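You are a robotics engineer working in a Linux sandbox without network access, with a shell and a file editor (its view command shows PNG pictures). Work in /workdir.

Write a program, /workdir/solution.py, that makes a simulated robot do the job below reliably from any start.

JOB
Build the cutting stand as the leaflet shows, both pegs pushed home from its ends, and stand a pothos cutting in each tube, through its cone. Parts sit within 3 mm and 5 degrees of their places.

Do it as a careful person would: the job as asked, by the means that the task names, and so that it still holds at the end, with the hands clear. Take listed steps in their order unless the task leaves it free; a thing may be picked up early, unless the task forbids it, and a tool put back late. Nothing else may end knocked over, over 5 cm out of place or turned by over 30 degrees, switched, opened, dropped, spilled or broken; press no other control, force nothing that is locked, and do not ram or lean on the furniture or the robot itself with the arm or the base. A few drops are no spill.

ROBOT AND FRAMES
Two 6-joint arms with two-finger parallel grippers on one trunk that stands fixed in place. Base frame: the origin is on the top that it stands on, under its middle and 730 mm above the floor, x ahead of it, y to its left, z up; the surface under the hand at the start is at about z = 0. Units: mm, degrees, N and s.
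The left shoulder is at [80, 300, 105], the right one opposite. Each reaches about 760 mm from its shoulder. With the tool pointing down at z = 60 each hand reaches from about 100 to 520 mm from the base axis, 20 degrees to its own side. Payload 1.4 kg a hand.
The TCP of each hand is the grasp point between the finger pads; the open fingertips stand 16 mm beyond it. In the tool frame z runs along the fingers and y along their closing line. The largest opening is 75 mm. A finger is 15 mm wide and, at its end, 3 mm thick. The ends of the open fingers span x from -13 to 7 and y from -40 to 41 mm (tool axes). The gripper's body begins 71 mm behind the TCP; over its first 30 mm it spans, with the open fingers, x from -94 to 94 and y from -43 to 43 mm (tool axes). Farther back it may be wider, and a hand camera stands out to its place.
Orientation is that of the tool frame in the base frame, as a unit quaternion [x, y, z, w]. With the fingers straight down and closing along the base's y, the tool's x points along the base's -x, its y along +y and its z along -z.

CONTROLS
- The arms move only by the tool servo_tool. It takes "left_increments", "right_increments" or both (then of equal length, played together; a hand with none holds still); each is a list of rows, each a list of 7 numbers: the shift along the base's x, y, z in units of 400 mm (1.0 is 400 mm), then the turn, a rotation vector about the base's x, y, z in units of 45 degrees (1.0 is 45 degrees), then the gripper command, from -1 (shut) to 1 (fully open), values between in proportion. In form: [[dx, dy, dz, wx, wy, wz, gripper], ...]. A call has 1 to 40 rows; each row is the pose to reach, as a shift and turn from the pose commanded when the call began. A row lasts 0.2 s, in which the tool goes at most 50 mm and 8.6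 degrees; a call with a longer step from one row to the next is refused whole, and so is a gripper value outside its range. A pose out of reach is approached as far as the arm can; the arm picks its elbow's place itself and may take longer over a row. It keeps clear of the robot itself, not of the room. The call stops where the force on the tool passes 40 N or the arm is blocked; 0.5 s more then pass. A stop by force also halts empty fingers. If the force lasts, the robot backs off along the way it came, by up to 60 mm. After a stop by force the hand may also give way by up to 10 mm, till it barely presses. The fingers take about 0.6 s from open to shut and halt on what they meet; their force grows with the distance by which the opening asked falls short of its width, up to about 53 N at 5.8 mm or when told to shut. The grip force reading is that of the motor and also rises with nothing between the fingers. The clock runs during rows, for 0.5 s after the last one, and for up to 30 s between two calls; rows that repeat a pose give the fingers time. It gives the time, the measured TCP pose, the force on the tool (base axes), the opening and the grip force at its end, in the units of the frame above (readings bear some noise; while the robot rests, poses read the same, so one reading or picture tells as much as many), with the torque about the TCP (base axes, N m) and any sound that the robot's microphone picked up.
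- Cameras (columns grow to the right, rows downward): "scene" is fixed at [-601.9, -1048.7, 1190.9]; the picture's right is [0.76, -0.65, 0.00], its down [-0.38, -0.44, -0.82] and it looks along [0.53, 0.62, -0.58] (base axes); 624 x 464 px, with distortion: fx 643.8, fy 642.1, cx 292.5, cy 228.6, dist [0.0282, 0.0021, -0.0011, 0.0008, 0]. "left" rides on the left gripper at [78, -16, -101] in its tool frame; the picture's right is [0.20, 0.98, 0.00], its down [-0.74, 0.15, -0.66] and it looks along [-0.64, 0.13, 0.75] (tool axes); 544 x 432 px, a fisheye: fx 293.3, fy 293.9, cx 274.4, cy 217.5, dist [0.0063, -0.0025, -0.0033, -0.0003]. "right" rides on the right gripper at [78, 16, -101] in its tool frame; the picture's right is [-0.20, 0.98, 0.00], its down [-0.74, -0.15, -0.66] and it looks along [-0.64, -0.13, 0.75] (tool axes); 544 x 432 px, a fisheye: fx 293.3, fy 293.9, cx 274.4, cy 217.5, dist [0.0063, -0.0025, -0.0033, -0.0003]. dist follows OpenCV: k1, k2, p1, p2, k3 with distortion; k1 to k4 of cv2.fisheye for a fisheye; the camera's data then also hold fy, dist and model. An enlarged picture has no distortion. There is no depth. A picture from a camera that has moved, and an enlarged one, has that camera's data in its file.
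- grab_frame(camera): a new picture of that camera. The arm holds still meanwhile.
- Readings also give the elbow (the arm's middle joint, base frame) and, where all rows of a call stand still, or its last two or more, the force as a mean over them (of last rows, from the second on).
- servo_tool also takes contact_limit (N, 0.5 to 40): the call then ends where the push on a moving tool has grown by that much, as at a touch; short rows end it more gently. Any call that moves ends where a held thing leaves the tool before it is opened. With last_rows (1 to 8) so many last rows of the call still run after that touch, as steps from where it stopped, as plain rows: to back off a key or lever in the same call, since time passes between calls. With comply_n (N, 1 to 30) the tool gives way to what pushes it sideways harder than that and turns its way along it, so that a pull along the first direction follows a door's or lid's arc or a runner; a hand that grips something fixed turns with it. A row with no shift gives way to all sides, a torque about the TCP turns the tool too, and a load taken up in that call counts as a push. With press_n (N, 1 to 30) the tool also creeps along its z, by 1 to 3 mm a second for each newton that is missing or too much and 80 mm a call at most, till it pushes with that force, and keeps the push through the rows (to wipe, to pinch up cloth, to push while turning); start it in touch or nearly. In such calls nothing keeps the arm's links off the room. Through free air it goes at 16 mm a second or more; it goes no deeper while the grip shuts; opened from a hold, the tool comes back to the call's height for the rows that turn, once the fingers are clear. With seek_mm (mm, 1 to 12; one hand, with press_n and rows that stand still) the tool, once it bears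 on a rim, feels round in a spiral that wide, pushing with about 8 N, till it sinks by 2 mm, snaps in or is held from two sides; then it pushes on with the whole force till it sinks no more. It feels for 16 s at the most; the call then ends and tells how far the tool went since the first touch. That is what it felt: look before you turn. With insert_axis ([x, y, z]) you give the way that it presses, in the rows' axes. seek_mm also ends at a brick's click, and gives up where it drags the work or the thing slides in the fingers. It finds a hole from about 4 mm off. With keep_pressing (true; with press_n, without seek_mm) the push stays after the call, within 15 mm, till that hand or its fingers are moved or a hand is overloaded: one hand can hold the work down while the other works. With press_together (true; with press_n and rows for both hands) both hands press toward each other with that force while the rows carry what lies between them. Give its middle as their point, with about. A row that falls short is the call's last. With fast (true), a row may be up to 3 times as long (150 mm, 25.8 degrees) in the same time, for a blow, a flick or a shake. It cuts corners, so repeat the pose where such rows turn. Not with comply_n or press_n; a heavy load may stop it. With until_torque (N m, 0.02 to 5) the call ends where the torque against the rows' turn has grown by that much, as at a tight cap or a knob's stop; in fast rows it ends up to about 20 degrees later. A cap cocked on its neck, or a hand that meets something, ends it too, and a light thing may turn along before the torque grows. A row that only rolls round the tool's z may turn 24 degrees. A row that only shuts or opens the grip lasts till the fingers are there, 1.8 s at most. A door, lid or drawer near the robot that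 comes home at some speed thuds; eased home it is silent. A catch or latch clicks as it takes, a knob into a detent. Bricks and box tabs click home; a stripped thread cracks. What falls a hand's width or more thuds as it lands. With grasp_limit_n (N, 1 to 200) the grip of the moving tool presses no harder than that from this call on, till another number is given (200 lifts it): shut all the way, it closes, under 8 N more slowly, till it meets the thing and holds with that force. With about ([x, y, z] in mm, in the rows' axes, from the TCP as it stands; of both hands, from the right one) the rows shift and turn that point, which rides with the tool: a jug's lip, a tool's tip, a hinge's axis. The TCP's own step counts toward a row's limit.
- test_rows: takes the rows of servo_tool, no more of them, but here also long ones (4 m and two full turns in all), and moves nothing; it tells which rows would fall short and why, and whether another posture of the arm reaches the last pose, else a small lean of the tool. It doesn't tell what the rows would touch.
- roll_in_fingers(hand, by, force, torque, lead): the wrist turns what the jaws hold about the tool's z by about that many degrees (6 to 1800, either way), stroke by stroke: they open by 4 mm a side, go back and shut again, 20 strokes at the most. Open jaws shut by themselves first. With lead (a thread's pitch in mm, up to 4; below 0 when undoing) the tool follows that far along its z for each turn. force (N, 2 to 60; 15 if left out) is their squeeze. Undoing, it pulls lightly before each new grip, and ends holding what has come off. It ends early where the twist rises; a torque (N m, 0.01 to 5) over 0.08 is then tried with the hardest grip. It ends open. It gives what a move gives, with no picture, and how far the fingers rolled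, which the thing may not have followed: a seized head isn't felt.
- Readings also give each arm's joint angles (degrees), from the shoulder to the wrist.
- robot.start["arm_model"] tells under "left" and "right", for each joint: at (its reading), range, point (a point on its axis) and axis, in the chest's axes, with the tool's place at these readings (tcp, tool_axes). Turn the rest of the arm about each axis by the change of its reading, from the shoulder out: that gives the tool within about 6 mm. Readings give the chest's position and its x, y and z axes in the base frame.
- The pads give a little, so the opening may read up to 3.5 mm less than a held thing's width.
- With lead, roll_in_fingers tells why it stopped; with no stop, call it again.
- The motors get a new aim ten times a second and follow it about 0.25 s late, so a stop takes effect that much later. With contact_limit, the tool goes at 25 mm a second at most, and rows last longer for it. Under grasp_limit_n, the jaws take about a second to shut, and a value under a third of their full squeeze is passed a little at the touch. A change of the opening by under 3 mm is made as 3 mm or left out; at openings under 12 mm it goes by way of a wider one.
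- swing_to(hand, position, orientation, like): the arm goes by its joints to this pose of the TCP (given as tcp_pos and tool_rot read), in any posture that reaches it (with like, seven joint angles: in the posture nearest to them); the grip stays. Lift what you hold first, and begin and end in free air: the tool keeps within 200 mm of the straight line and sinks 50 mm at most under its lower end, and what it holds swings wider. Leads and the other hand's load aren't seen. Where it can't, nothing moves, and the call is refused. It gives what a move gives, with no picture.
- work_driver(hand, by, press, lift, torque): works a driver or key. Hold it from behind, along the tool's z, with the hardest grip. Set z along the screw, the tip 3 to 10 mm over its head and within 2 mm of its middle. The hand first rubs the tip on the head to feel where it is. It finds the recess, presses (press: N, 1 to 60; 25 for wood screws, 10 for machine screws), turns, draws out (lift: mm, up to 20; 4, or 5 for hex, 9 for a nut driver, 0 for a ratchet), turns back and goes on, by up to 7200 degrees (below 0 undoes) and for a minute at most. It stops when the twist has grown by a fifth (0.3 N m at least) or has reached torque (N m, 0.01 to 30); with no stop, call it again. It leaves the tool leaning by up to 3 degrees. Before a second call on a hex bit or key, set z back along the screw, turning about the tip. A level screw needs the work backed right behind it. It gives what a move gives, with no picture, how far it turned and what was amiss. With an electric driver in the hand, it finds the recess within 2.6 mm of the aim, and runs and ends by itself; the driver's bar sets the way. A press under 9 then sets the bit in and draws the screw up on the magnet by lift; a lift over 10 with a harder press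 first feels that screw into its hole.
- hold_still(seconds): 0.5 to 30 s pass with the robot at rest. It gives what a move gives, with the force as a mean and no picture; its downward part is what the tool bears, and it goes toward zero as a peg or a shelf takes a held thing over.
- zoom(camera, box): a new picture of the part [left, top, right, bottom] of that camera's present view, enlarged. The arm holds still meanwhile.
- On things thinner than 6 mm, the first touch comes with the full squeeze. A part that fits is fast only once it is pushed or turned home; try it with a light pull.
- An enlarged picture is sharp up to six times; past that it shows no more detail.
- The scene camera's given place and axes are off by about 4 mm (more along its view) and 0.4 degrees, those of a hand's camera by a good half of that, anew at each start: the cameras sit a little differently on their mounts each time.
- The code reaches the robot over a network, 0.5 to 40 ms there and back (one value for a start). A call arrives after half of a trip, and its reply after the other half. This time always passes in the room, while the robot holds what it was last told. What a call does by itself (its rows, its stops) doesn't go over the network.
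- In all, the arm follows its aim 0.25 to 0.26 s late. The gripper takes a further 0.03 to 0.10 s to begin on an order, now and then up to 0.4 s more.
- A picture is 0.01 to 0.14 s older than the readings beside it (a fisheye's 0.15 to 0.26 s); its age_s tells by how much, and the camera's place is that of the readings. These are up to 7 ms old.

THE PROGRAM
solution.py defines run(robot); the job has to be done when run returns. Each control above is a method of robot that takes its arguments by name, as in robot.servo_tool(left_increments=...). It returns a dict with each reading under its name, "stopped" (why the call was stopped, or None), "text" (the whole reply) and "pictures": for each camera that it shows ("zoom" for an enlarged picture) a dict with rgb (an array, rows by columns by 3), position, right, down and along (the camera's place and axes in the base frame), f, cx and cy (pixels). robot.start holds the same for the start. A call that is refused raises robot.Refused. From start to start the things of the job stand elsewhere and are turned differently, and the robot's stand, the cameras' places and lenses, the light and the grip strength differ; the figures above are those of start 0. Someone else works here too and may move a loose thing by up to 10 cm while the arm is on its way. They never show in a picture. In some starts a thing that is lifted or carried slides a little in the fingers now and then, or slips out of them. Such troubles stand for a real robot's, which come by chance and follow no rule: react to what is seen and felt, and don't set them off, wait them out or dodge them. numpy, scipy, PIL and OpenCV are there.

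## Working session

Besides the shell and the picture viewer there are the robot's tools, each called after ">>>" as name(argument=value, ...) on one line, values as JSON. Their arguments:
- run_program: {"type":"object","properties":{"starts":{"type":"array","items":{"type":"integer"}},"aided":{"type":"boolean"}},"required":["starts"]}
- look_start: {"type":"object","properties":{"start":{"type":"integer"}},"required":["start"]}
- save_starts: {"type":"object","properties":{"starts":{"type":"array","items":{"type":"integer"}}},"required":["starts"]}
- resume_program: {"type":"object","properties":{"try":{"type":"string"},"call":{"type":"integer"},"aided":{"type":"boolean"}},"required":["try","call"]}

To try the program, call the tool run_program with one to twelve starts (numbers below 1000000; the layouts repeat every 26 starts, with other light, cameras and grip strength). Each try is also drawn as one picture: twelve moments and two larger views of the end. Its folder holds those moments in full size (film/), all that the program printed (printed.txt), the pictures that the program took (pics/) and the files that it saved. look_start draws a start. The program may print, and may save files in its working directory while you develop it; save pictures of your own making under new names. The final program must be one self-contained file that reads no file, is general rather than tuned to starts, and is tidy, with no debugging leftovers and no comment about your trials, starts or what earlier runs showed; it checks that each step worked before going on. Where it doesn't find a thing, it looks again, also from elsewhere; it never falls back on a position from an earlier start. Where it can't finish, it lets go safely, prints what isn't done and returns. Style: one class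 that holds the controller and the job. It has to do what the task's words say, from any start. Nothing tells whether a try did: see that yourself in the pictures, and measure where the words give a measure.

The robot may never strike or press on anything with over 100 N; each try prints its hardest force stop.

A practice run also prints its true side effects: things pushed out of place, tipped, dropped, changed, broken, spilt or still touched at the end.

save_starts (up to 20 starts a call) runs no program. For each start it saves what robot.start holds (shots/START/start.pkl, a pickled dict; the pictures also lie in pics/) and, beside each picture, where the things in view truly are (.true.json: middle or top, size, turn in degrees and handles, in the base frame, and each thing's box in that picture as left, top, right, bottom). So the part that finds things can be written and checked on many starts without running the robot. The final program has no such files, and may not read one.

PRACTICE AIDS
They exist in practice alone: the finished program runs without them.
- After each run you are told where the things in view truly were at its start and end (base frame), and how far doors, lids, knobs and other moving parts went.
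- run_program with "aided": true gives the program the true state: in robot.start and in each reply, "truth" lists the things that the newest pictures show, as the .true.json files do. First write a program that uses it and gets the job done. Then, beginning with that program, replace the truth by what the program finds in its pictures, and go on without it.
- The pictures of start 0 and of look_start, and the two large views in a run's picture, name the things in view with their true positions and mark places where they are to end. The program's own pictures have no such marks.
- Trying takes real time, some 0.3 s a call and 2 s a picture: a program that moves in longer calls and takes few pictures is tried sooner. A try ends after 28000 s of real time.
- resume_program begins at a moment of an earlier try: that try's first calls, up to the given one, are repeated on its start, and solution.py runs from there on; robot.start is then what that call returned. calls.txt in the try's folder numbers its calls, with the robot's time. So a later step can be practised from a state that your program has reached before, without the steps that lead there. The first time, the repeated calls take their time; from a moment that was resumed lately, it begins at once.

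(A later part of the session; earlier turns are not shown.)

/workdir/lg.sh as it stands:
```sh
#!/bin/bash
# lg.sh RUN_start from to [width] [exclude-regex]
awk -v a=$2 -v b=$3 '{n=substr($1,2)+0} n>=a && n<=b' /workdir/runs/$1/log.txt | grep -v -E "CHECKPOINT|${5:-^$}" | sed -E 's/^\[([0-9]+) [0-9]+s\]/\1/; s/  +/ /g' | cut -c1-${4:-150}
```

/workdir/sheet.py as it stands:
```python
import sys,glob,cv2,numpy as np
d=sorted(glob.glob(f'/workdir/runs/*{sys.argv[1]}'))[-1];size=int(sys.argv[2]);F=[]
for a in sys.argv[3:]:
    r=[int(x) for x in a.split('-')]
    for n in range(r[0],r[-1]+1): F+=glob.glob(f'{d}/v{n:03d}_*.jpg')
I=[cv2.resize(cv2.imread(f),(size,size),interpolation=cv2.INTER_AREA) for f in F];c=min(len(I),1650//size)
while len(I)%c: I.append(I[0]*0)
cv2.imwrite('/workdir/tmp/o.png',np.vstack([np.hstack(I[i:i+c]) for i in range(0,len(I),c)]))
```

>>> run_program(starts=[78,81,82,83,85,86,87,90,92])

```text
start 78: the program ran to its end; ended at 889 s after 390 calls; force stops 0; side effects: pc cutting0 broken; picture: runs/027_start78/film.png
truly, at the start (base frame, mm): walnut base board middle [387.0, 103.0, 12.0], turned -91.0 degrees; walnut rail middle [271.0, 47.0, 8.0], turned -86.0 degrees; walnut upright middle [466.0, -173.0, 64.0], turned -93.0 degrees; locking peg middle [325.0, 622.0, 9.0], turned -31.0 degrees; walnut upright middle [463.0, -233.0, 64.0], turned -93.0 degrees; locking peg middle [163.0, -138.0, 9.0], turned -9.0 degrees; brass name plate middle [458.0, -308.0, 28.0], turned -93.0 degrees; glass tube middle [525.0, 515.0, 53.0], turned -152.0 degrees; ceramic cone middle [418.0, -428.0, 15.0], turned 131.0 degrees; pothos cutting middle [373.0, 608.0, 15.0], turned 110.0 degrees; glass tube middle [378.0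, 390.0, 53.0], turned 134.0 degrees; ceramic cone middle [146.0, 23.0, 15.0], turned 122.0 degrees; pothos cutting middle [525.0, 642.0, 15.0], turned -130.0 degrees; glass tube middle [185.0, 305.0, 53.0], turned -123.0 degrees; ceramic cone middle [294.0, -330.0, 15.0], turned -31.0 degrees; pothos cutting middle [176.0, 461.0, 15.0], turned 21.0 degrees
truly, at the end (base frame, mm): walnut base board middle [387.0, 103.0, 12.0], turned -91.0 degrees; walnut rail middle [271.0, 47.0, 8.0], turned -86.0 degrees; walnut upright middle [466.0, -173.0, 64.0], turned -93.0 degrees; locking peg middle [325.0, 622.0, 9.0], turned -31.0 degrees; walnut upright middle [463.0, -233.0, 64.0], turned -93.0 degrees; locking peg middle [163.0, -138.0, 9.0], turned -9.0 degrees; brass name plate middle [458.0, -308.0, 28.0], turned -93.0 degrees; glass tube middle [525.0, 515.0, 53.0], turned -152.0 degrees; ceramic cone middle [418.0, -428.0, 15.0], turned 131.0 degrees; pothos cutting middle [393.0, 597.0, -6.0], turned 3.0 degrees; glass tube middle [378.0, 390.0, 53.0], turned 134.0 degrees; ceramic cone middle [146.0, 23.0, 15.0], turned 122.0 degrees; pothos cutting middle [525.0, 642.0, 15.0], turned -130.0 degrees; glass tube middle [185.0, 305.0, 53.0], turned -123.0 degrees; ceramic cone middle [294.0, -330.0, 15.0], turned -31.0 degrees; pothos cutting middle [180.0, 460.0, 20.0], turned 75.0 degrees
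ask 3.5 limit 200
23 [ 46. 469.] ['4.6/6.6', '4.3/5.7', '4.3/5.2', True]
22 [289. 154.] ['4.1/7.8', '3.8/6.8', '3.8/6.4', True]
20 [350. 498.] ['2.6/48.4', '2.0/44.2', '1.7/42.7', True]

start 81: the program ran to its end; ended at 919 s after 396 calls; force stops 0; side effects: pc cutting0 broken; picture: runs/027_start81/film.png
truly, at the start (base frame, mm): walnut base board middle [425.0, -265.0, 12.0], turned -89.0 degrees; walnut rail middle [209.0, -411.0, 8.0], turned -100.0 degrees; walnut upright middle [489.0, -562.0, 64.0], turned -88.0 degrees; locking peg middle [259.0, 26.0, 9.0], turned -10.0 degrees; walnut upright middle [491.0, -622.0, 64.0], turned -88.0 degrees; locking peg middle [416.0, -638.0, 9.0], turned 59.0 degrees; brass name plate middle [494.0, -697.0, 28.0], turned -88.0 degrees; glass tube middle [124.0, -47.0, 53.0], turned 30.0 degrees; ceramic cone middle [352.0, -555.0, 15.0], turned -50.0 degrees; pothos cutting middle [192.0, 123.0, 20.0], turned 88.0 degrees; glass tube middle [420.0, 243.0, 53.0], turned 63.0 degrees; ceramic cone middle [676.0, -554.0, 15.0], turned 21.0 degrees; pothos cutting middle [417.0, 91.0, 15.0], turned 131.0 degrees; glass tube middle [187.0, -125.0, 53.0], turned 84.0 degrees; ceramic cone middle [329.0, -758.0, 15.0], turned -130.0 degrees; pothos cutting middle [284.0, -65.0, 20.0], turned 162.0 degrees
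truly, at the end (base frame, mm): walnut base board middle [425.0, -265.0, 12.0], turned -89.0 degrees; walnut rail middle [209.0, -411.0, 8.0], turned -100.0 degrees; walnut upright middle [489.0, -562.0, 64.0], turned -88.0 degrees; locking peg middle [259.0, 26.0, 9.0], turned -10.0 degrees; walnut upright middle [491.0, -622.0, 64.0], turned -88.0 degrees; locking peg middle [416.0, -638.0, 9.0], turned 59.0 degrees; brass name plate middle [494.0, -697.0, 28.0], turned -88.0 degrees; ceramic cone middle [352.0, -555.0, 15.0], turned -50.0 degrees; pothos cutting middle [188.0, 121.0, -6.0], turned -76.0 degrees; glass tube middle [420.0, 243.0, 53.0], turned 63.0 degrees; ceramic cone middle [676.0, -554.0, 15.0], turned 21.0 degrees; pothos cutting middle [403.0, 85.0, 2.0], turned 17.0 degrees; ceramic cone middle [329.0, -758.0, 15.0], turned -130.0 degrees; pothos cutting middle [284.0, -67.0, 20.0], turned 160.0 degrees; glass tube middle [652.0, 265.0, 53.0], turned -101.0 degrees; ceramic cone middle [279.0, -680.0, 15.0], turned 52.0 degrees
ask 2.5 limit 200
23 [ 75. 109.] ['1.5/55.3', '1.1/55.0', '1.1/55.2', True]
20 [ 273. -174.] ['3.4/11.7', '3.4/11.7', '3.4/11.6', True]
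22 [451. -10.] ['3.6/12.1', '3.6/12.2', '3.6/12.3', True]

start 82: the program ran to its end; ended at 874 s after 392 calls; force stops 0; side effects: pc cutting0 broken; picture: runs/027_start82/film.png
truly, at the start (base frame, mm): walnut base board middle [413.0, -100.0, 12.0], turned -90.0 degrees; walnut rail middle [276.0, -134.0, 8.0], turned -90.0 degrees; walnut upright middle [546.0, -413.0, 64.0], turned -96.0 degrees; locking peg middle [184.0, 200.0, 9.0], turned -121.0 degrees; walnut upright middle [540.0, -472.0, 64.0], turned -96.0 degrees; locking peg middle [288.0, -529.0, 9.0], turned 47.0 degrees; brass name plate middle [532.0, -547.0, 28.0], turned -96.0 degrees; ceramic cone middle [357.0, -377.0, 15.0], turned 45.0 degrees; pothos cutting middle [354.0, 290.0, 15.0], turned -5.0 degrees; glass tube middle [360.0, 377.0, 53.0], turned -76.0 degrees; ceramic cone middle [439.0, -555.0, 15.0], turned 67.0 degrees; pothos cutting middle [403.0, 133.0, 2.0], turned 57.0 degrees; glass tube middle [191.0, 116.0, 53.0], turned 179.0 degrees; ceramic cone middle [199.0, -384.0, 15.0], turned 179.0 degrees; pothos cutting middle [211.0, 275.0, 15.0], turned 142.0 degrees; glass tube middle [662.0, 140.0, 53.0], turned 156.0 degrees
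truly, at the end (base frame, mm): walnut base board middle [413.0, -100.0, 12.0], turned -90.0 degrees; walnut rail middle [276.0, -134.0, 8.0], turned -90.0 degrees; walnut upright middle [546.0, -413.0, 64.0], turned -96.0 degrees; locking peg middle [184.0, 200.0, 9.0], turned -121.0 degrees; walnut upright middle [540.0, -472.0, 64.0], turned -96.0 degrees; locking peg middle [288.0, -529.0, 9.0], turned 47.0 degrees; brass name plate middle [532.0, -547.0, 28.0], turned -96.0 degrees; glass tube middle [541.0, 416.0, 53.0], turned -80.0 degrees; pothos cutting middle [331.0, 253.0, 1.0], turned -121.0 degrees; glass tube middle [360.0, 377.0, 53.0], turned -76.0 degrees; ceramic cone middle [439.0, -555.0, 15.0], turned 67.0 degrees; pothos cutting middle [402.0, 139.0, 1.0], turned 56.0 degrees; glass tube middle [191.0, 116.0, 53.0], turned 179.0 degrees; ceramic cone middle [199.0, -384.0, 15.0], turned 179.0 degrees; pothos cutting middle [224.0, 279.0, 2.0], turned 42.0 degrees; glass tube middle [662.0, 140.0, 53.0], turned 156.0 degrees
ask 1.5 limit 200
21 [235. 346.] ['3.1/17.7', '3.1/18.2', '3.1/17.3', True]
20 [247. 168.] ['3.4/17.3', '3.4/16.6', '3.4/17.1', True]
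23 [483.  66.] ['3.4/17.6', '3.4/17.6', '3.4/18.0', True]

start 83: the program ran to its end; ended at 859 s after 395 calls; force stops 0; side effects: pc cutting1 broken; pc cutting2 broken; pc cutting3 broken; picture: runs/027_start83/film.png
truly, at the start (base frame, mm): walnut base board middle [394.0, -36.0, 12.0], turned -94.0 degrees; walnut rail middle [270.0, -42.0, 8.0], turned -87.0 degrees; walnut upright middle [478.0, -323.0, 64.0], turned -71.0 degrees; locking peg middle [225.0, 236.0, 9.0], turned 130.0 degrees; walnut upright middle [498.0, -380.0, 64.0], turned -71.0 degrees; locking peg middle [330.0, -302.0, 9.0], turned 175.0 degrees; brass name plate middle [522.0, -451.0, 28.0], turned -71.0 degrees; glass tube middle [693.0, 324.0, 53.0], turned -177.0 degrees; ceramic cone middle [217.0, -438.0, 15.0], turned -119.0 degrees; pothos cutting middle [576.0, 475.0, 15.0], turned 155.0 degrees; ceramic cone middle [246.0, -343.0, 15.0], turned 24.0 degrees; pothos cutting middle [430.0, 446.0, 15.0], turned -168.0 degrees; glass tube middle [585.0, 277.0, 53.0], turned -103.0 degrees; ceramic cone middle [380.0, -501.0, 15.0], turned 178.0 degrees; pothos cutting middle [394.0, 181.0, 14.0], turned 10.0 degrees; glass tube middle [181.0, 97.0, 53.0], turned 117.0 degrees
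truly, at the end (base frame, mm): walnut base board middle [394.0, -36.0, 12.0], turned -94.0 degrees; walnut rail middle [270.0, -42.0, 8.0], turned -87.0 degrees; walnut upright middle [478.0, -323.0, 64.0], turned -71.0 degrees; locking peg middle [225.0, 236.0, 9.0], turned 130.0 degrees; walnut upright middle [498.0, -380.0, 64.0], turned -71.0 degrees; locking peg middle [330.0, -302.0, 9.0], turned 175.0 degrees; brass name plate middle [522.0, -451.0, 28.0], turned -71.0 degrees; glass tube middle [693.0, 324.0, 53.0], turned -177.0 degrees; ceramic cone middle [217.0, -438.0, 15.0], turned -119.0 degrees; pothos cutting middle [576.0, 475.0, 15.0], turned 154.0 degrees; glass tube middle [151.0, 242.0, 53.0], turned -134.0 degrees; ceramic cone middle [246.0, -343.0, 15.0], turned 24.0 degrees; pothos cutting middle [433.0, 449.0, -6.0], turned 81.0 degrees; glass tube middle [585.0, 277.0, 53.0], turned -103.0 degrees; ceramic cone middle [380.0, -501.0, 15.0], turned 178.0 degrees; pothos cutting middle [433.0, 195.0, 6.0], turned 39.0 degrees
ask 0 limit 200
23 [427.  73.] ['2.3/55.9', '1.7/56.1', '1.3/55.7', True]
21 [455. 253.] ['1.7/55.8', '1.0/56.4', '1.0/55.4', True]
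22 [541. 423.] ['1.7/55.8', '1.3/55.6', '1.3/56.4', True]

start 85: the program ran to its end; ended at 771 s after 358 calls; force stops 0; side effects: none; picture: runs/027_start85/film.png
truly, at the start (base frame, mm): walnut base board middle [413.0, 50.0, 12.0], turned -90.0 degrees; walnut rail middle [293.0, 110.0, 8.0], turned -91.0 degrees; walnut upright middle [526.0, -246.0, 64.0], turned -87.0 degrees; locking peg middle [168.0, 183.0, 9.0], turned -5.0 degrees; walnut upright middle [529.0, -306.0, 64.0], turned -87.0 degrees; locking peg middle [242.0, -165.0, 9.0], turned 87.0 degrees; brass name plate middle [532.0, -381.0, 28.0], turned -87.0 degrees; glass tube middle [325.0, 469.0, 53.0], turned 165.0 degrees; ceramic cone middle [311.0, -198.0, 15.0], turned -165.0 degrees; pothos cutting middle [297.0, 398.0, 2.0], turned 89.0 degrees; glass tube middle [585.0, 301.0, 53.0], turned -21.0 degrees; ceramic cone middle [180.0, -245.0, 15.0], turned -66.0 degrees; pothos cutting middle [411.0, 350.0, 14.0], turned -15.0 degrees; glass tube middle [208.0, 531.0, 53.0], turned 17.0 degrees; ceramic cone middle [708.0, -297.0, 15.0], turned -175.0 degrees; pothos cutting middle [529.0, 590.0, 15.0], turned 69.0 degrees
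truly, at the end (base frame, mm): walnut base board middle [413.0, 50.0, 12.0], turned -90.0 degrees; walnut rail middle [293.0, 110.0, 8.0], turned -91.0 degrees; walnut upright middle [526.0, -246.0, 64.0], turned -87.0 degrees; locking peg middle [168.0, 183.0, 9.0], turned -5.0 degrees; walnut upright middle [529.0, -306.0, 64.0], turned -87.0 degrees; locking peg middle [242.0, -165.0, 9.0], turned 87.0 degrees; brass name plate middle [532.0, -381.0, 28.0], turned -87.0 degrees; glass tube middle [325.0, 469.0, 53.0], turned 165.0 degrees; ceramic cone middle [311.0, -198.0, 15.0], turned -165.0 degrees; pothos cutting middle [298.0, 398.0, 2.0], turned 90.0 degrees; glass tube middle [585.0, 301.0, 53.0], turned -21.0 degrees; ceramic cone middle [180.0, -245.0, 15.0], turned -66.0 degrees; pothos cutting middle [407.0, 347.0, 14.0], turned -12.0 degrees; glass tube middle [208.0, 531.0, 53.0], turned 17.0 degrees; ceramic cone middle [708.0, -297.0, 15.0], turned -175.0 degrees; pothos cutting middle [376.0, 618.0, 2.0], turned -47.0 degrees
ask 0 limit 5
21 [389. 237.] ['3.8/7.5', '3.8/8.3', '3.8/7.9', True]
23 [408. 397.] ['3.4/18.7', '3.0/18.0', '3.0/18.7', True]
22 [265. 569.] ['3.8/6.8', '4.2/6.9', '4.2/6.9', True]

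start 86: the program ran to its end; ended at 954 s after 403 calls; force stops 0; side effects: none; picture: runs/027_start86/film.png
truly, at the start (base frame, mm): walnut base board middle [363.0, 0.0, 12.0], turned -90.0 degrees; walnut rail middle [161.0, 19.0, 8.0], turned -104.0 degrees; walnut upright middle [459.0, -259.0, 64.0], turned -93.0 degrees; locking peg middle [275.0, 10.0, 9.0], turned -118.0 degrees; walnut upright middle [456.0, -319.0, 64.0], turned -93.0 degrees; locking peg middle [235.0, -274.0, 9.0], turned 57.0 degrees; brass name plate middle [453.0, -394.0, 28.0], turned -93.0 degrees; glass tube middle [317.0, 465.0, 53.0], turned 9.0 degrees; ceramic cone middle [567.0, -370.0, 15.0], turned 83.0 degrees; pothos cutting middle [207.0, 555.0, 15.0], turned -56.0 degrees; glass tube middle [278.0, 112.0, 53.0], turned 36.0 degrees; ceramic cone middle [366.0, -408.0, 15.0], turned -26.0 degrees; pothos cutting middle [231.0, 352.0, 2.0], turned 46.0 degrees; glass tube middle [381.0, 382.0, 53.0], turned 147.0 degrees; ceramic cone middle [205.0, -372.0, 15.0], turned 177.0 degrees; pothos cutting middle [343.0, 242.0, 14.0], turned 20.0 degrees
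truly, at the end (base frame, mm): walnut base board middle [363.0, 0.0, 12.0], turned -90.0 degrees; walnut rail middle [161.0, 19.0, 8.0], turned -104.0 degrees; walnut upright middle [459.0, -259.0, 64.0], turned -93.0 degrees; locking peg middle [275.0, 10.0, 9.0], turned -118.0 degrees; walnut upright middle [456.0, -319.0, 64.0], turned -93.0 degrees; locking peg middle [235.0, -274.0, 9.0], turned 57.0 degrees; brass name plate middle [453.0, -394.0, 28.0], turned -93.0 degrees; glass tube middle [317.0, 465.0, 53.0], turned 9.0 degrees; ceramic cone middle [567.0, -370.0, 15.0], turned 83.0 degrees; pothos cutting middle [196.0, 547.0, 2.0], turned -160.0 degrees; glass tube middle [278.0, 112.0, 53.0], turned 36.0 degrees; ceramic cone middle [366.0, -408.0, 15.0], turned -26.0 degrees; pothos cutting middle [226.0, 351.0, 2.0], turned 49.0 degrees; glass tube middle [381.0, 382.0, 53.0], turned 147.0 degrees; ceramic cone middle [205.0, -372.0, 15.0], turned 177.0 degrees; pothos cutting middle [341.0, 243.0, 14.0], turned 20.0 degrees
ask 0 limit 10
20 [153. 673.] ['3.6/13.5', '3.8/12.6', '4.1/10.5', True]
22 [297. 278.] ['3.6/12.4', '3.6/12.3', '3.6/12.8', True]
23 [382. 149.] ['3.6/11.8', '3.6/11.9', '3.6/12.3', True]

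start 87: the program ran to its end; ended at 941 s after 400 calls; force stops 0; side effects: none; picture: runs/027_start87/film.png
truly, at the start (base frame, mm): walnut base board middle [408.0, -60.0, 12.0], turned -97.0 degrees; walnut rail middle [288.0, -50.0, 8.0], turned -90.0 degrees; walnut upright middle [515.0, -362.0, 64.0], turned -87.0 degrees; locking peg middle [499.0, 471.0, 9.0], turned 76.0 degrees; walnut upright middle [518.0, -422.0, 64.0], turned -87.0 degrees; locking peg middle [452.0, -335.0, 9.0], turned -79.0 degrees; brass name plate middle [521.0, -497.0, 28.0], turned -87.0 degrees; glass tube middle [412.0, 221.0, 53.0], turned -107.0 degrees; ceramic cone middle [181.0, -79.0, 15.0], turned -18.0 degrees; pothos cutting middle [637.0, 229.0, 4.0], turned 169.0 degrees; glass tube middle [346.0, 220.0, 53.0], turned -169.0 degrees; ceramic cone middle [414.0, -537.0, 15.0], turned -18.0 degrees; pothos cutting middle [625.0, 362.0, 15.0], turned 99.0 degrees; glass tube middle [428.0, 341.0, 53.0], turned 176.0 degrees; ceramic cone middle [155.0, -224.0, 15.0], turned 55.0 degrees; pothos cutting middle [324.0, 290.0, 15.0], turned 139.0 degrees
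truly, at the end (base frame, mm): walnut base board middle [408.0, -60.0, 12.0], turned -97.0 degrees; walnut rail middle [288.0, -50.0, 8.0], turned -90.0 degrees; walnut upright middle [515.0, -362.0, 64.0], turned -87.0 degrees; locking peg middle [499.0, 471.0, 9.0], turned 76.0 degrees; walnut upright middle [518.0, -422.0, 64.0], turned -87.0 degrees; locking peg middle [452.0, -335.0, 9.0], turned -79.0 degrees; brass name plate middle [521.0, -497.0, 28.0], turned -87.0 degrees; glass tube middle [412.0, 221.0, 53.0], turned -107.0 degrees; ceramic cone middle [181.0, -79.0, 15.0], turned -18.0 degrees; pothos cutting middle [637.0, 229.0, 4.0], turned 169.0 degrees; glass tube middle [346.0, 220.0, 53.0], turned -169.0 degrees; ceramic cone middle [414.0, -537.0, 15.0], turned -18.0 degrees; pothos cutting middle [616.0, 358.0, 2.0], turned -12.0 degrees; glass tube middle [428.0, 341.0, 53.0], turned 176.0 degrees; ceramic cone middle [155.0, -224.0, 15.0], turned 55.0 degrees; pothos cutting middle [326.0, 292.0, 21.0], turned -166.0 degrees
ask 0 limit 20
21 [244.   9.] ['3.4/20.1', '3.4/19.7', '3.4/19.8', True]
23 [372. 184.] ['3.1/19.5', '3.1/19.5', '3.1/19.9', True]
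20 [593. 250.] ['3.6/19.0', '3.6/19.0', '3.4/18.5', True]

start 90: the program ran to its end; ended at 946 s after 397 calls; force stops 0; side effects: pc cutting2 on the floor; pc cutting0 broken; pc cutting3 broken; picture: runs/027_start90/film.png
truly, at the start (base frame, mm): walnut base board middle [408.0, -184.0, 12.0], turned -90.0 degrees; walnut rail middle [199.0, -202.0, 8.0], turned 91.0 degrees; walnut upright middle [504.0, -452.0, 64.0], turned -81.0 degrees; locking peg middle [325.0, 51.0, 9.0], turned -147.0 degrees; walnut upright middle [514.0, -511.0, 64.0], turned -81.0 degrees; locking peg middle [259.0, -486.0, 9.0], turned 113.0 degrees; brass name plate middle [526.0, -585.0, 28.0], turned -81.0 degrees; glass tube middle [405.0, 378.0, 53.0], turned -4.0 degrees; ceramic cone middle [282.0, -316.0, 15.0], turned 110.0 degrees; pothos cutting middle [325.0, 297.0, 15.0], turned 156.0 degrees; glass tube middle [118.0, -31.0, 53.0], turned 99.0 degrees; ceramic cone middle [393.0, -475.0, 15.0], turned 145.0 degrees; pothos cutting middle [575.0, 390.0, 15.0], turned -123.0 degrees; glass tube middle [344.0, 209.0, 53.0], turned 52.0 degrees; ceramic cone middle [305.0, -403.0, 15.0], turned 92.0 degrees; pothos cutting middle [607.0, 168.0, 15.0], turned 73.0 degrees
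truly, at the end (base frame, mm): walnut base board middle [408.0, -184.0, 12.0], turned -90.0 degrees; walnut rail middle [199.0, -202.0, 8.0], turned 91.0 degrees; walnut upright middle [504.0, -452.0, 64.0], turned -81.0 degrees; locking peg middle [325.0, 51.0, 9.0], turned -147.0 degrees; walnut upright middle [514.0, -511.0, 64.0], turned -81.0 degrees; locking peg middle [259.0, -486.0, 9.0], turned 113.0 degrees; brass name plate middle [526.0, -585.0, 28.0], turned -81.0 degrees; glass tube middle [405.0, 378.0, 53.0], turned -4.0 degrees; ceramic cone middle [282.0, -316.0, 15.0], turned 110.0 degrees; pothos cutting middle [348.0, 307.0, -7.0], turned 60.0 degrees; glass tube middle [118.0, -31.0, 53.0], turned 99.0 degrees; ceramic cone middle [393.0, -475.0, 15.0], turned 145.0 degrees; pothos cutting middle [575.0, 390.0, 15.0], turned -123.0 degrees; glass tube middle [344.0, 209.0, 53.0], turned 52.0 degrees; ceramic cone middle [305.0, -403.0, 15.0], turned 92.0 degrees; pothos cutting middle [419.0, 318.0, -728.0], turned 53.0 degrees
ask 2.5 limit 6
22 [405. 191.] ['1.8/56.1', '1.2/56.7', '1.2/56.5', True]
21 [443. 185.] ['2.1/46.8', '1.6/44.2', '1.4/42.6', True]
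the left arm finds no free way

start 92: the program ran to its end; ended at 919 s after 398 calls; force stops 0; side effects: pc cutting0 broken; pc cutting1 broken; picture: runs/027_start92/film.png
truly, at the start (base frame, mm): walnut base board middle [439.0, 46.0, 12.0], turned -87.0 degrees; walnut rail middle [293.0, 44.0, 8.0], turned -90.0 degrees; walnut upright middle [466.0, -231.0, 64.0], turned -91.0 degrees; locking peg middle [162.0, 68.0, 9.0], turned -6.0 degrees; walnut upright middle [465.0, -291.0, 64.0], turned -91.0 degrees; locking peg middle [309.0, -193.0, 9.0], turned -173.0 degrees; brass name plate middle [464.0, -366.0, 28.0], turned -91.0 degrees; glass tube middle [343.0, 286.0, 53.0], turned 157.0 degrees; ceramic cone middle [129.0, 8.0, 15.0], turned -118.0 degrees; pothos cutting middle [199.0, 437.0, 15.0], turned -154.0 degrees; glass tube middle [287.0, 344.0, 53.0], turned -60.0 degrees; ceramic cone middle [314.0, -255.0, 15.0], turned -7.0 degrees; pothos cutting middle [385.0, 556.0, 15.0], turned 124.0 degrees; glass tube middle [676.0, 487.0, 53.0], turned 25.0 degrees; ceramic cone middle [623.0, -362.0, 15.0], turned 152.0 degrees; pothos cutting middle [560.0, 306.0, 14.0], turned -59.0 degrees
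truly, at the end (base frame, mm): walnut base board middle [439.0, 46.0, 12.0], turned -87.0 degrees; walnut rail middle [293.0, 44.0, 8.0], turned -90.0 degrees; walnut upright middle [466.0, -231.0, 64.0], turned -91.0 degrees; locking peg middle [162.0, 68.0, 9.0], turned -6.0 degrees; walnut upright middle [465.0, -291.0, 64.0], turned -91.0 degrees; locking peg middle [309.0, -193.0, 9.0], turned -173.0 degrees; brass name plate middle [464.0, -366.0, 28.0], turned -91.0 degrees; glass tube middle [343.0, 286.0, 53.0], turned 157.0 degrees; ceramic cone middle [129.0, 8.0, 15.0], turned -118.0 degrees; pothos cutting middle [203.0, 437.0, 22.0], turned -103.0 degrees; glass tube middle [287.0, 344.0, 53.0], turned -60.0 degrees; ceramic cone middle [314.0, -255.0, 15.0], turned -7.0 degrees; pothos cutting middle [410.0, 554.0, -7.0], turned 17.0 degrees; glass tube middle [676.0, 487.0, 53.0], turned 25.0 degrees; ceramic cone middle [623.0, -362.0, 15.0], turned 152.0 degrees; pothos cutting middle [552.0, 307.0, 14.0], turned -51.0 degrees
ask 3.0 limit 200
22 [325. 436.] ['3.6/5.4', '3.6/5.0', '3.6/5.6', True]
21 [413. 433.] ['2.4/45.8', '1.6/43.1', '1.6/41.2', True]
23 [472. 228.] ['4.4/7.0', '4.2/6.3', '4.2/6.5', True]
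```

```bash
cd /workdir
for s in 82 85 86 87 90; do echo "--- $s"; grep -E "===|FAILED|REFUSED" runs/027_start$s/log.txt | grep -v missing | sed -E 's/^\[([0-9]+) [0-9]+s\]/\1/; s/  +/ /g' | cut -c1-200; done; grep -h "=== missing" runs/027*/log.txt; grep -c ALARM runs/027*/log.txt
```

```text
--- 82
186 === free left ['1.9/0.0', '1.9/0.1', '1.7/0.1', '1.7/0.0']
193 === free right ['1.3/0.0', '1.3/0.0', '2.3/0.1', '2.3/0.1']
207 === take 21 (234.8,346.0,3.2 yaw -28.5 tilt 84.4) left[0] cost 2.9 seat -36 tcp [ -4. 0. 142.] lean 90 a [-13. 12. 116. 48. 3. 30.]
262 set_down === cutting21 LOST host None (234.8,346.0,3.2 yaw -28.5 tilt 84.4)
262 === result ['3.1/17.7', '3.1/18.2', '3.1/17.3', True, 'seen', '3.1/17.9', '3.1/17.7', '[-0.7 2.3 -1.2 1.6 1.5 7.3]']
274 === take 20 (247.0,167.7,3.6 yaw 147.1 tilt 84.7) left[0] cost 3.1 seat -36 tcp [ -4. 0. 142.] lean 90 a [ 12. -21. 146. 57. -6. -91.]
324 set_down === cutting20 LOST host None (247.0,167.7,3.6 yaw 147.1 tilt 84.7)
324 === result ['3.4/17.3', '3.4/16.6', '3.4/17.1', True, 'seen', '3.4/17.2', '3.4/17.2', '[ 1.4 -0.6 -1.6 1.2 0.1 1.7]']
336 === take 23 (483.3,66.4,2.7 yaw 58.0 tilt 78.8) right[0] cost 3.3 seat -36 tcp [ -4. -0. 142.] lean 90 a [ 59. 34. 97. 3. -0. -73.]
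391 set_down === cutting23 LOST host None (483.3,66.4,2.7 yaw 58.0 tilt 78.8)
391 === result ['3.4/17.6', '3.4/17.6', '3.4/18.0', True, 'seen', '3.4/17.4', '3.4/16.9', '[-0.1 -0.5 -2.8 -0.2 -0.8 2.2]']
--- 85
181 === free left ['0.0/0.0', '0.0/0.0', '0.4/0.0', '0.4/0.0']
188 === free right ['0.8/0.1', '0.8/0.1', '0.0/0.1', '0.0/0.1']
201 === take 21 (388.6,236.8,25.9 yaw -13.0 tilt 85.8) left[0] cost 3.3 seat -36 tcp [ -4. -2. 142.] lean 90 a [ 19. 18. 105. 43. 6. -54.]
257 set_down === cutting21 LOST host None (388.6,236.8,25.9 yaw -13.0 tilt 85.8)
257 === result ['3.8/7.5', '3.8/8.3', '3.8/7.9', True, 'seen', '3.8/8.5', '3.8/8.3', '[-0.5 0.2 2.8 -0.7 0.5 5.8]']
269 === take 23 (408.2,397.2,3.1 yaw 89.8 tilt 79.9) left[0] cost 4.3 seat -36 tcp [ -5. -2. 145.] lean 60 a [ 24. -18. 143. 32. 1. 40.]
322 set_down === cutting23 LOST host None (408.2,397.2,3.1 yaw 89.8 tilt 79.9)
322 === result ['3.4/18.7', '3.0/18.0', '3.0/18.7', True, 'seen', '3.4/18.7', '3.4/18.7', '[ 0.5 -0.1 1.6 -0.9 -0.7 -2.4]']
334 === take 22 (437.5,511.0,5.0 yaw 75.1 tilt 84.7) left[0] cost 6.1 RELAY (265.4,568.7,6.4 yaw -18.5 tilt 83.0) tcp [ -5. 2. 139.] lean 120 a [34. 49. 64. 32. 15. -5.]
357 set_down === cutting22 LOST host None (265.4,568.7,6.4 yaw 53.5 tilt 83.0)
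357 === result ['3.8/6.8', '4.2/6.9', '4.2/6.9', True]
--- 86
191 === free left ['0.0/36.3', '0.0/36.0', '0.0/34.9', '0.0/34.7']
198 === free right ['0.0/36.2', '0.0/36.5', '0.0/34.1', '0.0/33.9']
211 === take 20 (153.1,673.4,3.3 yaw -42.2 tilt 84.0) left[0] cost 5.2 seat -36 tcp [ -4. 3. 145.] lean 60 a [ 48. 4. 129. 44. -38. -30.]
268 set_down === cutting20 LOST host None (153.1,673.4,3.3 yaw -42.2 tilt 84.0)
268 === result ['3.6/13.5', '3.8/12.6', '4.1/10.5', True, 'seen', '4.1/9.5', '4.1/9.6', '[ 0.7 0.2 -0.5 0.2 -1.1 -7.6]']
281 === take 22 (297.1,278.4,2.9 yaw 49.4 tilt 79.8) left[0] cost 3.7 seat -36 tcp [ -5. -2. 143.] lean 75 a [ 52. -33. 151. 49. 7. -75.]
336 set_down === cutting22 LOST host None (297.1,278.4,2.9 yaw 49.4 tilt 79.8)
336 === result ['3.6/12.4', '3.6/12.3', '3.6/12.8', True, 'seen', '3.6/12.2', '3.6/12.5', '[-0.9 -0.4 -2.9 0.8 1.1 5.4]']
348 === take 23 (381.8,149.1,26.8 yaw 22.3 tilt 86.5) left[0] cost 4.5 seat -36 tcp [ -4. -2. 142.] lean 90 a [ 0. -9. 135. 42. -8. -107.]
402 set_down === cutting23 LOST host None (381.8,149.1,26.8 yaw 22.3 tilt 86.5)
402 === result ['3.6/11.8', '3.6/11.9', '3.6/12.3', True, 'seen', '3.6/12.2', '3.6/11.6', '[-0.2 -0.4 -2. 0.2 0.2 3.7]']
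--- 87
181 === free left ['0.0/33.2', '0.0/32.7', '0.0/28.7', '0.0/28.6']
188 === free right ['0.0/25.3', '0.0/25.5', '0.0/14.5', '0.0/14.6']
202 === take 21 (243.7,9.3,3.3 yaw 136.4 tilt 84.5) right[0] cost 3.7 seat -36 tcp [ -4. 1. 142.] lean 90 a [ 78. 45. 66. 57. 11. -27.]
259 set_down === cutting21 LOST host None (243.7,9.3,3.3 yaw 136.4 tilt 84.5)
259 === result ['3.4/20.1', '3.4/19.7', '3.4/19.8', True, 'seen', '3.4/19.7', '3.4/19.4', '[ 1.1 -0.7 0.5 -1.3 0. -7.1]']
272 === take 23 (372.3,184.3,2.7 yaw 147.7 tilt 84.1) left[0] cost 4.3 seat -36 tcp [ -9. 1. 132.] lean 75 a [ 16. 10. 121. 51. 9. -85.]
327 set_down === cutting23 LOST host None (372.3,184.3,2.7 yaw 147.7 tilt 84.1)
327 === result ['3.1/19.5', '3.1/19.5', '3.1/19.9', True, 'seen', '3.1/19.8', '3.1/20.3', '[-1.4 1.5 0.6 1.5 1.7 15.6]']
339 === take 20 (592.9,250.4,2.7 yaw 120.0 tilt 85.1) left[0] cost 5.3 seat -36 tcp [ -5. 13. 142.] lean 90 a [ 21. 54. 76. 1. 38. -56.]
399 set_down === cutting20 LOST host None (592.9,250.4,2.7 yaw 120.0 tilt 85.1)
399 === result ['3.6/19.0', '3.6/19.0', '3.4/18.5', True, 'seen', '3.4/18.7', '3.4/18.2', '[-0.5 -1.4 -2.3 -1.5 0.7 -5.2]']
--- 90
182 === free left ['2.1/0.1', '2.1/0.0', '2.1/0.0', '2.1/0.0']
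189 === free right ['2.1/0.0', '2.1/0.0', '2.1/0.1', '2.1/0.1']
204 === take 22 (405.1,190.9,3.6 yaw 161.6 tilt 84.8) left[0] cost 3.7 seat -36 tcp [ -4. 0. 142.] lean 90 a [ 9. 7. 122. 53. -5. -107.]
215 === ALARM 1.8/56.1
260 set_down === cutting22 LOST host None (405.1,190.9,3.6 yaw 161.6 tilt 84.8)
260 === result ['1.8/56.1', '1.2/56.7', '1.2/56.5', True, 'seen', '1.4/56.4', '1.4/56.0', '[ 1.1 4. -3.1 3.6 0.8 -6.7]']
272 === take 21 (443.2,185.3,4.5 yaw -128.1 tilt 84.8) right[0] cost 7.2 seat -36 tcp [ -7. 13. 151.] lean 60 a [ 50. 29. 124. -32. -20. 68.]
282 === ALARM 2.1/46.8
327 set_down === cutting21 LOST host None (443.2,185.3,4.5 yaw -128.1 tilt 84.8)
327 === result ['2.1/46.8', '1.6/44.2', '1.4/42.6', True, 'seen', '1.4/42.2', '1.4/42.3', '[ 2.8 0.9 -0.9 -0.7 -0.5 -1. ]']
340 === take 23 (525.1,61.9,4.2 yaw 90.1 tilt 85.6) left[0] cost 6.1 seat -36 tcp [ -5. 12. 142.] lean 90 a [ -1. 60. 63. 12. 45. -50.]
386 go FAILED left [ -1. 61.9 55.1 22.3 47.7 -50.4]
386 === TROUBLE the left arm finds no free way
396 set_down === cutting23 LOST host None (581.5,503.8,5.0 yaw 154.2 tilt 82.0)
[175 417s] === missing [] cpu 54.368488592
[175 419s] === missing [] cpu 55.360243767
[179 413s] === missing [] cpu 56.977230243
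[182 418s] === missing [] cpu 63.848176802
[174 394s] === missing [] cpu 54.561297273
[184 436s] === missing [] cpu 57.780124429
[174 414s] === missing [] cpu 54.457929838
[175 417s] === missing [] cpu 54.537002462
[173 407s] === missing [] cpu 54.950085769
runs/027_start78/log.txt:1
runs/027_start81/log.txt:1
runs/027_start82/log.txt:0
runs/027_start83/log.txt:0
runs/027_start85/log.txt:0
runs/027_start86/log.txt:0
runs/027_start87/log.txt:0
runs/027_start90/log.txt:2
runs/027_start92/log.txt:2
```

```bash
cd /workdir; ./lg.sh 027_start90 340 400 150 "settle|locate" | head -40; for s in 85 86 87; do grep green_share runs/027_start$s/log.txt | awk '{printf "%s/%s ", $4, $6}'; echo; done; grep -E "fit_cutting" runs/027_start86/log.txt | sed -E 's/^\[([0-9]+) [0-9]+s\]/\1/; s/  +/ /g' | cut -c1-140 | head -24
```

```text
340 fit_cutting 4 pic 58 score 0.88 [ 2.5 -1.6 0.3 -0.5 -0.5 2.3] (525.1,61.9,4.2 yaw 90.1 tilt 85.6)
340 === take 23 (525.1,61.9,4.2 yaw 90.1 tilt 85.6) left[0] cost 6.1 seat -36 tcp [ -5. 12. 142.] lean 90 a [ -1. 60. 63. 12. 45. -50.]
341 set_fingers left 22 -> 22.3 force 0.0
344 fit_cutting 6 pic 59 score 0.89 [-0.1 0.1 0.2 0.1 0. -0.2] (525.2,62.3,4.3 yaw 89.5 tilt 85.6)
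352 set_fingers left 2.5 -> 3.9 force 8.8
353 set_fingers left 2.5 -> 3.9 force 8.6
355 fit_cutting 1 pic 60 score 0.46 [ 0. -0. -1.4 -0.1 -0.7 -1.8] (525.4,59.4,29.6 yaw 74.1 tilt 84.8)
355 green_share 1.00 marks 7
359 fit_cutting 1 pic 61 score 0.46 [ 0. -0. -1.2 -0.1 -1.3 -2.8] (405.2,-161.8,152.0 yaw 45.8 tilt 1.2)
359 green_share 1.00 marks 7
370 fit_cutting 3 pic 67 score 0.64 [ -1.7 -2.6 4.1 4.2 -0.8 -27.5] (406.8,-160.9,156.6 yaw 18.3 tilt 5.1)
370 green_share 0.93 marks 20
375 fit_cutting 1 pic 68 score 0.46 [ 0.2 0.1 -1.6 -0.4 9.6 33.3] (379.1,-158.9,151.2 yaw 51.4 tilt 10.2)
375 green_share 1.00 marks 7
386 fit_cutting 3 pic 74 score 0.64 [ -3.1 -1. 4.1 5.6 -9.2 -29.6] (399.8,-164.4,156.0 yaw 21.4 tilt 0.7)
386 green_share 1.00 marks 28
386 go FAILED left [ -1. 61.9 55.1 22.3 47.7 -50.4]
386 === TROUBLE the left arm finds no free way
388 fit_cutting 1 pic 75 score 0.46 [-0.1 0.2 2.4 -0.5 2.4 32.2] (575.0,499.4,33.0 yaw -172.3 tilt 84.3)
388 green_share 1.00 marks 7
394 set_fingers left 22 -> 21.9 force 0.1
396 set_down === cutting23 LOST host None (581.5,503.8,5.0 yaw 154.2 tilt 82.0)
1.00/8 1.00/8 0.93/41 1.00/8 0.90/50 1.00/8 1.00/9 1.00/9 0.84/56 1.00/9 0.85/56 0.94/9 1.00/9 1.00/9 
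1.00/9 1.00/9 0.98/46 1.00/9 0.92/35 1.00/9 1.00/9 1.00/9 0.98/33 1.00/9 0.97/45 1.00/8 1.00/8 1.00/8 0.97/49 1.00/8 1.00/53 1.00/8 
1.00/8 1.00/8 0.96/40 1.00/8 0.96/43 1.00/8 1.00/8 1.00/8 0.98/41 1.00/9 1.00/36 1.00/7 1.00/8 1.00/8 0.96/37 1.00/8 0.93/29 0.57/7 
211 fit_cutting 4 pic 19 score 0.91 [-1.4 -0.7 1.4 0. -1. 1.7] (153.1,673.4,3.3 yaw -42.2 tilt 84.0)
215 fit_cutting 6 pic 20 score 0.92 [-0.2 -0.3 0.1 -0.1 0.6 -0.6] (152.6,673.5,4.2 yaw -42.1 tilt 84.6)
225 fit_cutting 1 pic 21 score 0.50 [ 0. 0. -2.3 -0.1 -7.6 -11.4] (165.7,675.6,49.5 yaw 164.3 tilt 90.7)
229 fit_cutting 1 pic 22 score 0.50 [-0.2 -0.2 -0.4 0.1 -6.5 -0.7] (340.1,41.8,153.1 yaw 42.3 tilt 6.7)
241 fit_cutting 3 pic 28 score 0.78 [-2.3 1.9 1.5 -1.1 9.1 -0.7] (364.2,51.1,153.0 yaw 41.5 tilt 2.6)
246 fit_cutting 1 pic 29 score 0.50 [ -0.1 -0.6 -3.3 0.4 -11.1 9.7] (330.1,37.1,150.9 yaw 51.1 tilt 11.4)
258 fit_cutting 3 pic 35 score 0.72 [ 2.1 0.8 2.4 -3.8 11.7 -16.9] (357.1,49.1,151.2 yaw 33.6 tilt 1.1)
261 fit_cutting 1 pic 36 score 0.50 [-0.9 -0.9 -3.3 0.2 -6.8 4. ] (160.9,677.7,45.9 yaw 174.9 tilt 90.0)
281 fit_cutting 4 pic 40 score 0.89 [ 0.6 1.1 0.6 -0.6 0.7 4.7] (297.1,278.4,2.9 yaw 49.4 tilt 79.8)
285 fit_cutting 6 pic 41 score 0.90 [ 0.2 -0.1 -0.6 0.1 -0.2 -0.1] (297.8,278.2,2.4 yaw 49.6 tilt 79.6)
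294 fit_cutting 1 pic 42 score 0.50 [ 0.1 -0. 2.8 0. -2.2 -0.7] (296.6,283.2,28.8 yaw 52.1 tilt 77.4)
297 fit_cutting 1 pic 43 score 0.50 [ 0. 0.1 -0.6 0.1 -1.4 5.4] (357.5,48.4,149.6 yaw -51.5 tilt 1.0)
310 fit_cutting 3 pic 49 score 0.69 [ -0.3 -0.9 -1.9 0.5 3.9 -10.2] (349.6,53.0,149.0 yaw -61.7 tilt 2.7)
315 fit_cutting 1 pic 50 score 0.50 [-0.1 0.2 1.5 0. -4. 14.9] (367.1,46.2,153.9 yaw -46.4 tilt 3.6)
327 fit_cutting 3 pic 56 score 0.75 [-0.1 -2.8 -4.4 0.4 4.5 -9.5] (356.8,48.8,150.6 yaw -55.8 tilt 1.4)
329 fit_cutting 1 pic 57 score 0.48 [-0.2 0.3 -0.7 -0.2 0.8 24.2] (296.3,276.8,36.8 yaw 62.9 tilt 80.7)
348 fit_cutting 4 pic 61 score 0.90 [-1.4 0.8 0.2 0.2 0.8 1.7] (381.8,149.1,26.8 yaw 22.3 tilt 86.5)
352 fit_cutting 6 pic 62 score 0.91 [-0.5 -0.8 -0.3 -0.3 0.3 0.6] (382.3,148.8,28.4 yaw 21.9 tilt 87.0)
361 fit_cutting 1 pic 63 score 0.48 [ 0. -0.1 -0.1 -0. -0.3 -3.1] (383.6,148.9,58.6 yaw 21.5 tilt 86.9)
364 fit_cutting 1 pic 64 score 0.48 [-0.1 0.1 0.5 0.1 2.3 2.1] (351.8,48.5,152.1 yaw -38.5 tilt 2.6)
376 fit_cutting 3 pic 70 score 0.77 [ 2.9 -1. -0.2 0.9 0.8 0.1] (353.0,49.6,152.6 yaw -38.5 tilt 3.4)
381 fit_cutting 1 pic 71 score 0.48 [ 0. 0. -2.7 -0.1 -2. 1.7] (360.6,46.6,152.4 yaw -36.5 tilt 2.2)
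393 fit_cutting 3 pic 77 score 0.80 [-0.6 -2.3 0.7 0.4 2. 1.9] (354.8,46.5,153.7 yaw -34.6 tilt 0.1)
395 fit_cutting 1 pic 78 score 0.48 [-0.1 0.2 -1.6 -0.1 -0.6 12.4] (382.1,148.9,55.9 yaw 27.4 tilt 86.0)
```

View /workdir/runs/027_start90/map.png

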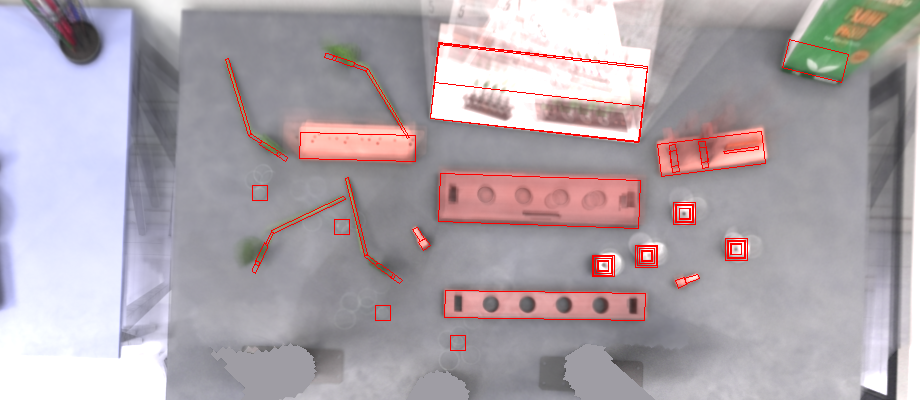

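```bash
cd /workdir; ls runs/027_start90/film | tail -4; python3 - <<'EOF'
import cv2,glob,numpy as np
F=sorted(glob.glob('/workdir/runs/027_start90/film/*'))
print(F[-5:])
I=[cv2.imread(f) for f in F[-4:]]
I=[cv2.resize(i,(640,480)) for i in I]
cv2.imwrite('/workdir/tmp/o.png',np.vstack([np.hstack(I[:2]),np.hstack(I[2:])]))
EOF
```

```text
08_498s.png
09_698s.png
10_820s.png
11_946s.png
['/workdir/runs/027_start90/film/07_394s.png', '/workdir/runs/027_start90/film/08_498s.png', '/workdir/runs/027_start90/film/09_698s.png', '/workdir/runs/027_start90/film/10_820s.png', '/workdir/runs/027_start90/film/11_946s.png']
```

View /workdir/tmp/o.png

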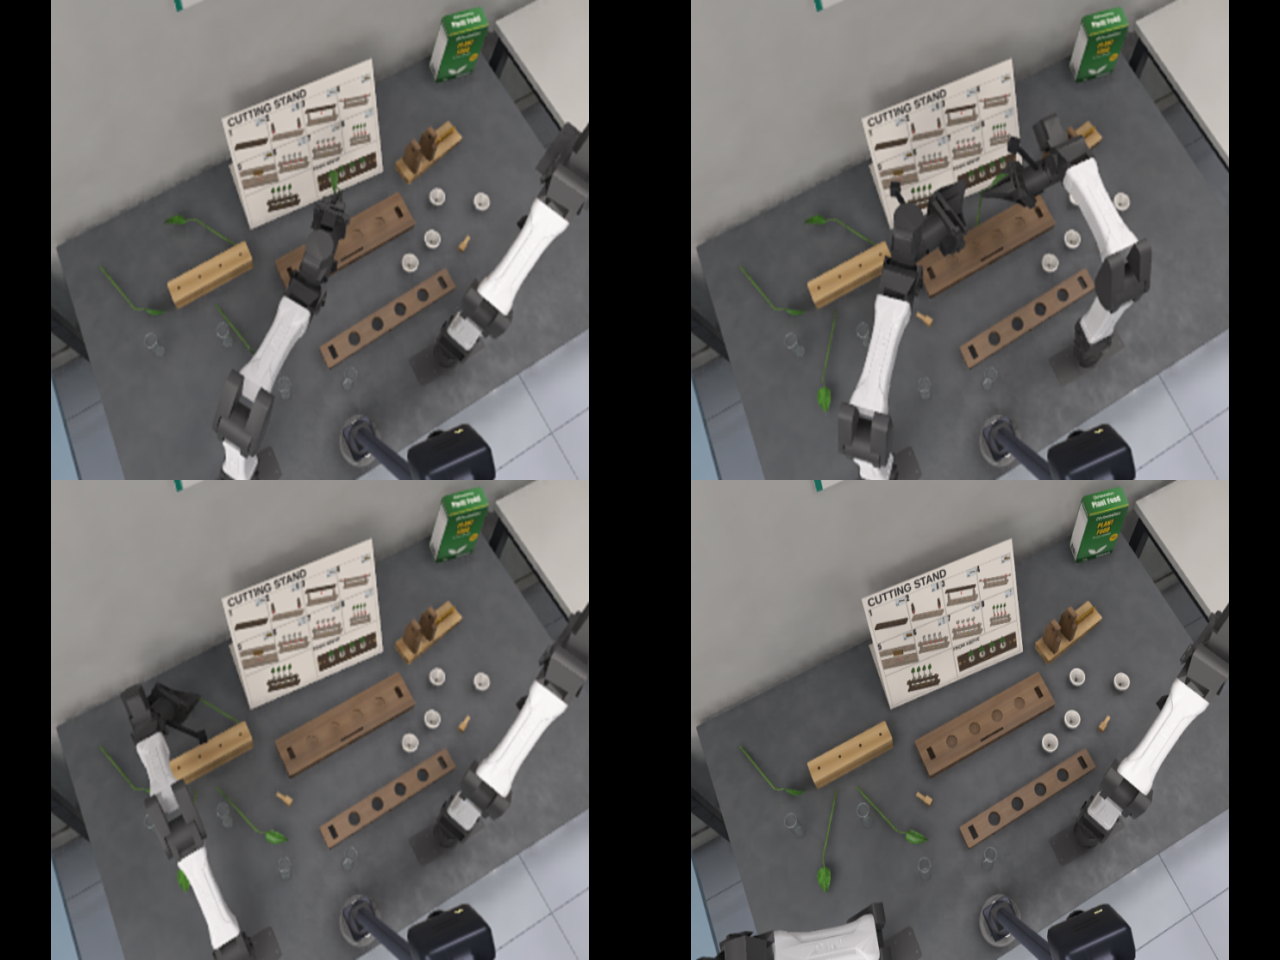

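```bash
cd /workdir; ./lg.sh 026_start60 682 752 170 "settle" | head -50; echo; ./lg.sh 026_start61 440 500 170 "settle" | grep -A14 "take plate" | head -20
```

```text
682 === take plate9 (463.1,-378.0,12.0 yaw -90.7 tilt 0.1) right[0] cost 4.6 seat 0 tcp [-0. -8. 31.] lean 56 a [-15. 3. 139. -17. -11. -8.]
683 set_fingers right 75 -> 74.8 force 0.1
687 locate plate 1 pic 94 share 1.00 n 202 moved [-0.6 -3.2 -0.8 0.5 0.5 5.3] (459.9,-377.4,11.2 yaw -85.4 tilt 0.8)
696 set_fingers right 0 -> 69.0 force 59.6
698 held pic 95 share 0.68 n 183 slid [-1.1 -0.3 2. 0.1 -2.2 0.1]
701 held pic 96 share 0.66 n 183 slid [ 0.3 0.1 -0. 0.1 0.2 -0.2]
702 locate stand 1 pic 97 share 0.89 n 485 moved [-0.5 0.1 -0.3 -0.1 -0. -0. ] (356.3,11.0,-0.3 yaw -87.5 tilt 0.1)
708 left_to_go 9.5 [ 0.6 2.7 9.5 0.8 -0.3 0.4] F [0.1, -2.7, 2.6] w 69.1
712 held pic 98 share 0.47 n 130 slid [-0. 0.1 -0. 0.1 0. -0.2]
713 locate stand 1 pic 99 share 0.87 n 514 moved [-0.6 -0.2 -0.3 -0. 0. 0.1] (356.1,11.6,-0.3 yaw -87.4 tilt 0.1)
717 left_to_go 8.9 [ 0.1 2.6 8.9 0.9 -0. 0.5] F [1.0, -2.4, 1.2] w 69.1
721 held pic 100 share 0.38 n 104 slid [-0.2 -0. 0. 0.1 -0.1 -0.1]
722 held pic 101 share 0.75 n 178 slid [-10.4 0. -9.7 -0.1 -7.2 0.1]
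723 locate stand 1 pic 102 share 0.86 n 504 moved [-0.4 -0.6 -0.4 -0. 0. -0. ] (355.5,12.0,-0.4 yaw -87.4 tilt 0.0)
729 left_to_go 21.5 [-5. 9.2 21.5 3.1 1.7 -0.9] F [-0.2, -0.9, 5.7] w 69.1
732 held pic 103 share 0.27 n 67 slid [-0.2 0. -0. -0. -0. 0. ]
733 held pic 104 share 0.39 n 99 slid [-8.2 0. -8.2 -0.2 -4.1 0.2]
743 locate stand 3 pic 107 share 0.71 n 1072 moved [ 2.2 1.4 -0.1 -0.3 -0.2 0.1] (357.0,9.9,-0.1 yaw -87.2 tilt 0.3)
743 locate plate 3 pic 110 share 0.64 n 37 moved [-0. 0.6 -0.9 -0.5 -1. -0.8] (296.0,4.4,24.8 yaw -88.1 tilt 3.3)
749 left_to_go 6.8 [-1.4 -7.7 6.8 -0.7 -0.1 1.2] F [-4.4, -1.0, 3.8] w 69.1
750 === TROUBLE the plate does not go into its seat ['g', 'mount']
```

```bash
cd /workdir; python3 sheet.py 026_start60 400 94-104 110
```

```text
(no output)
```

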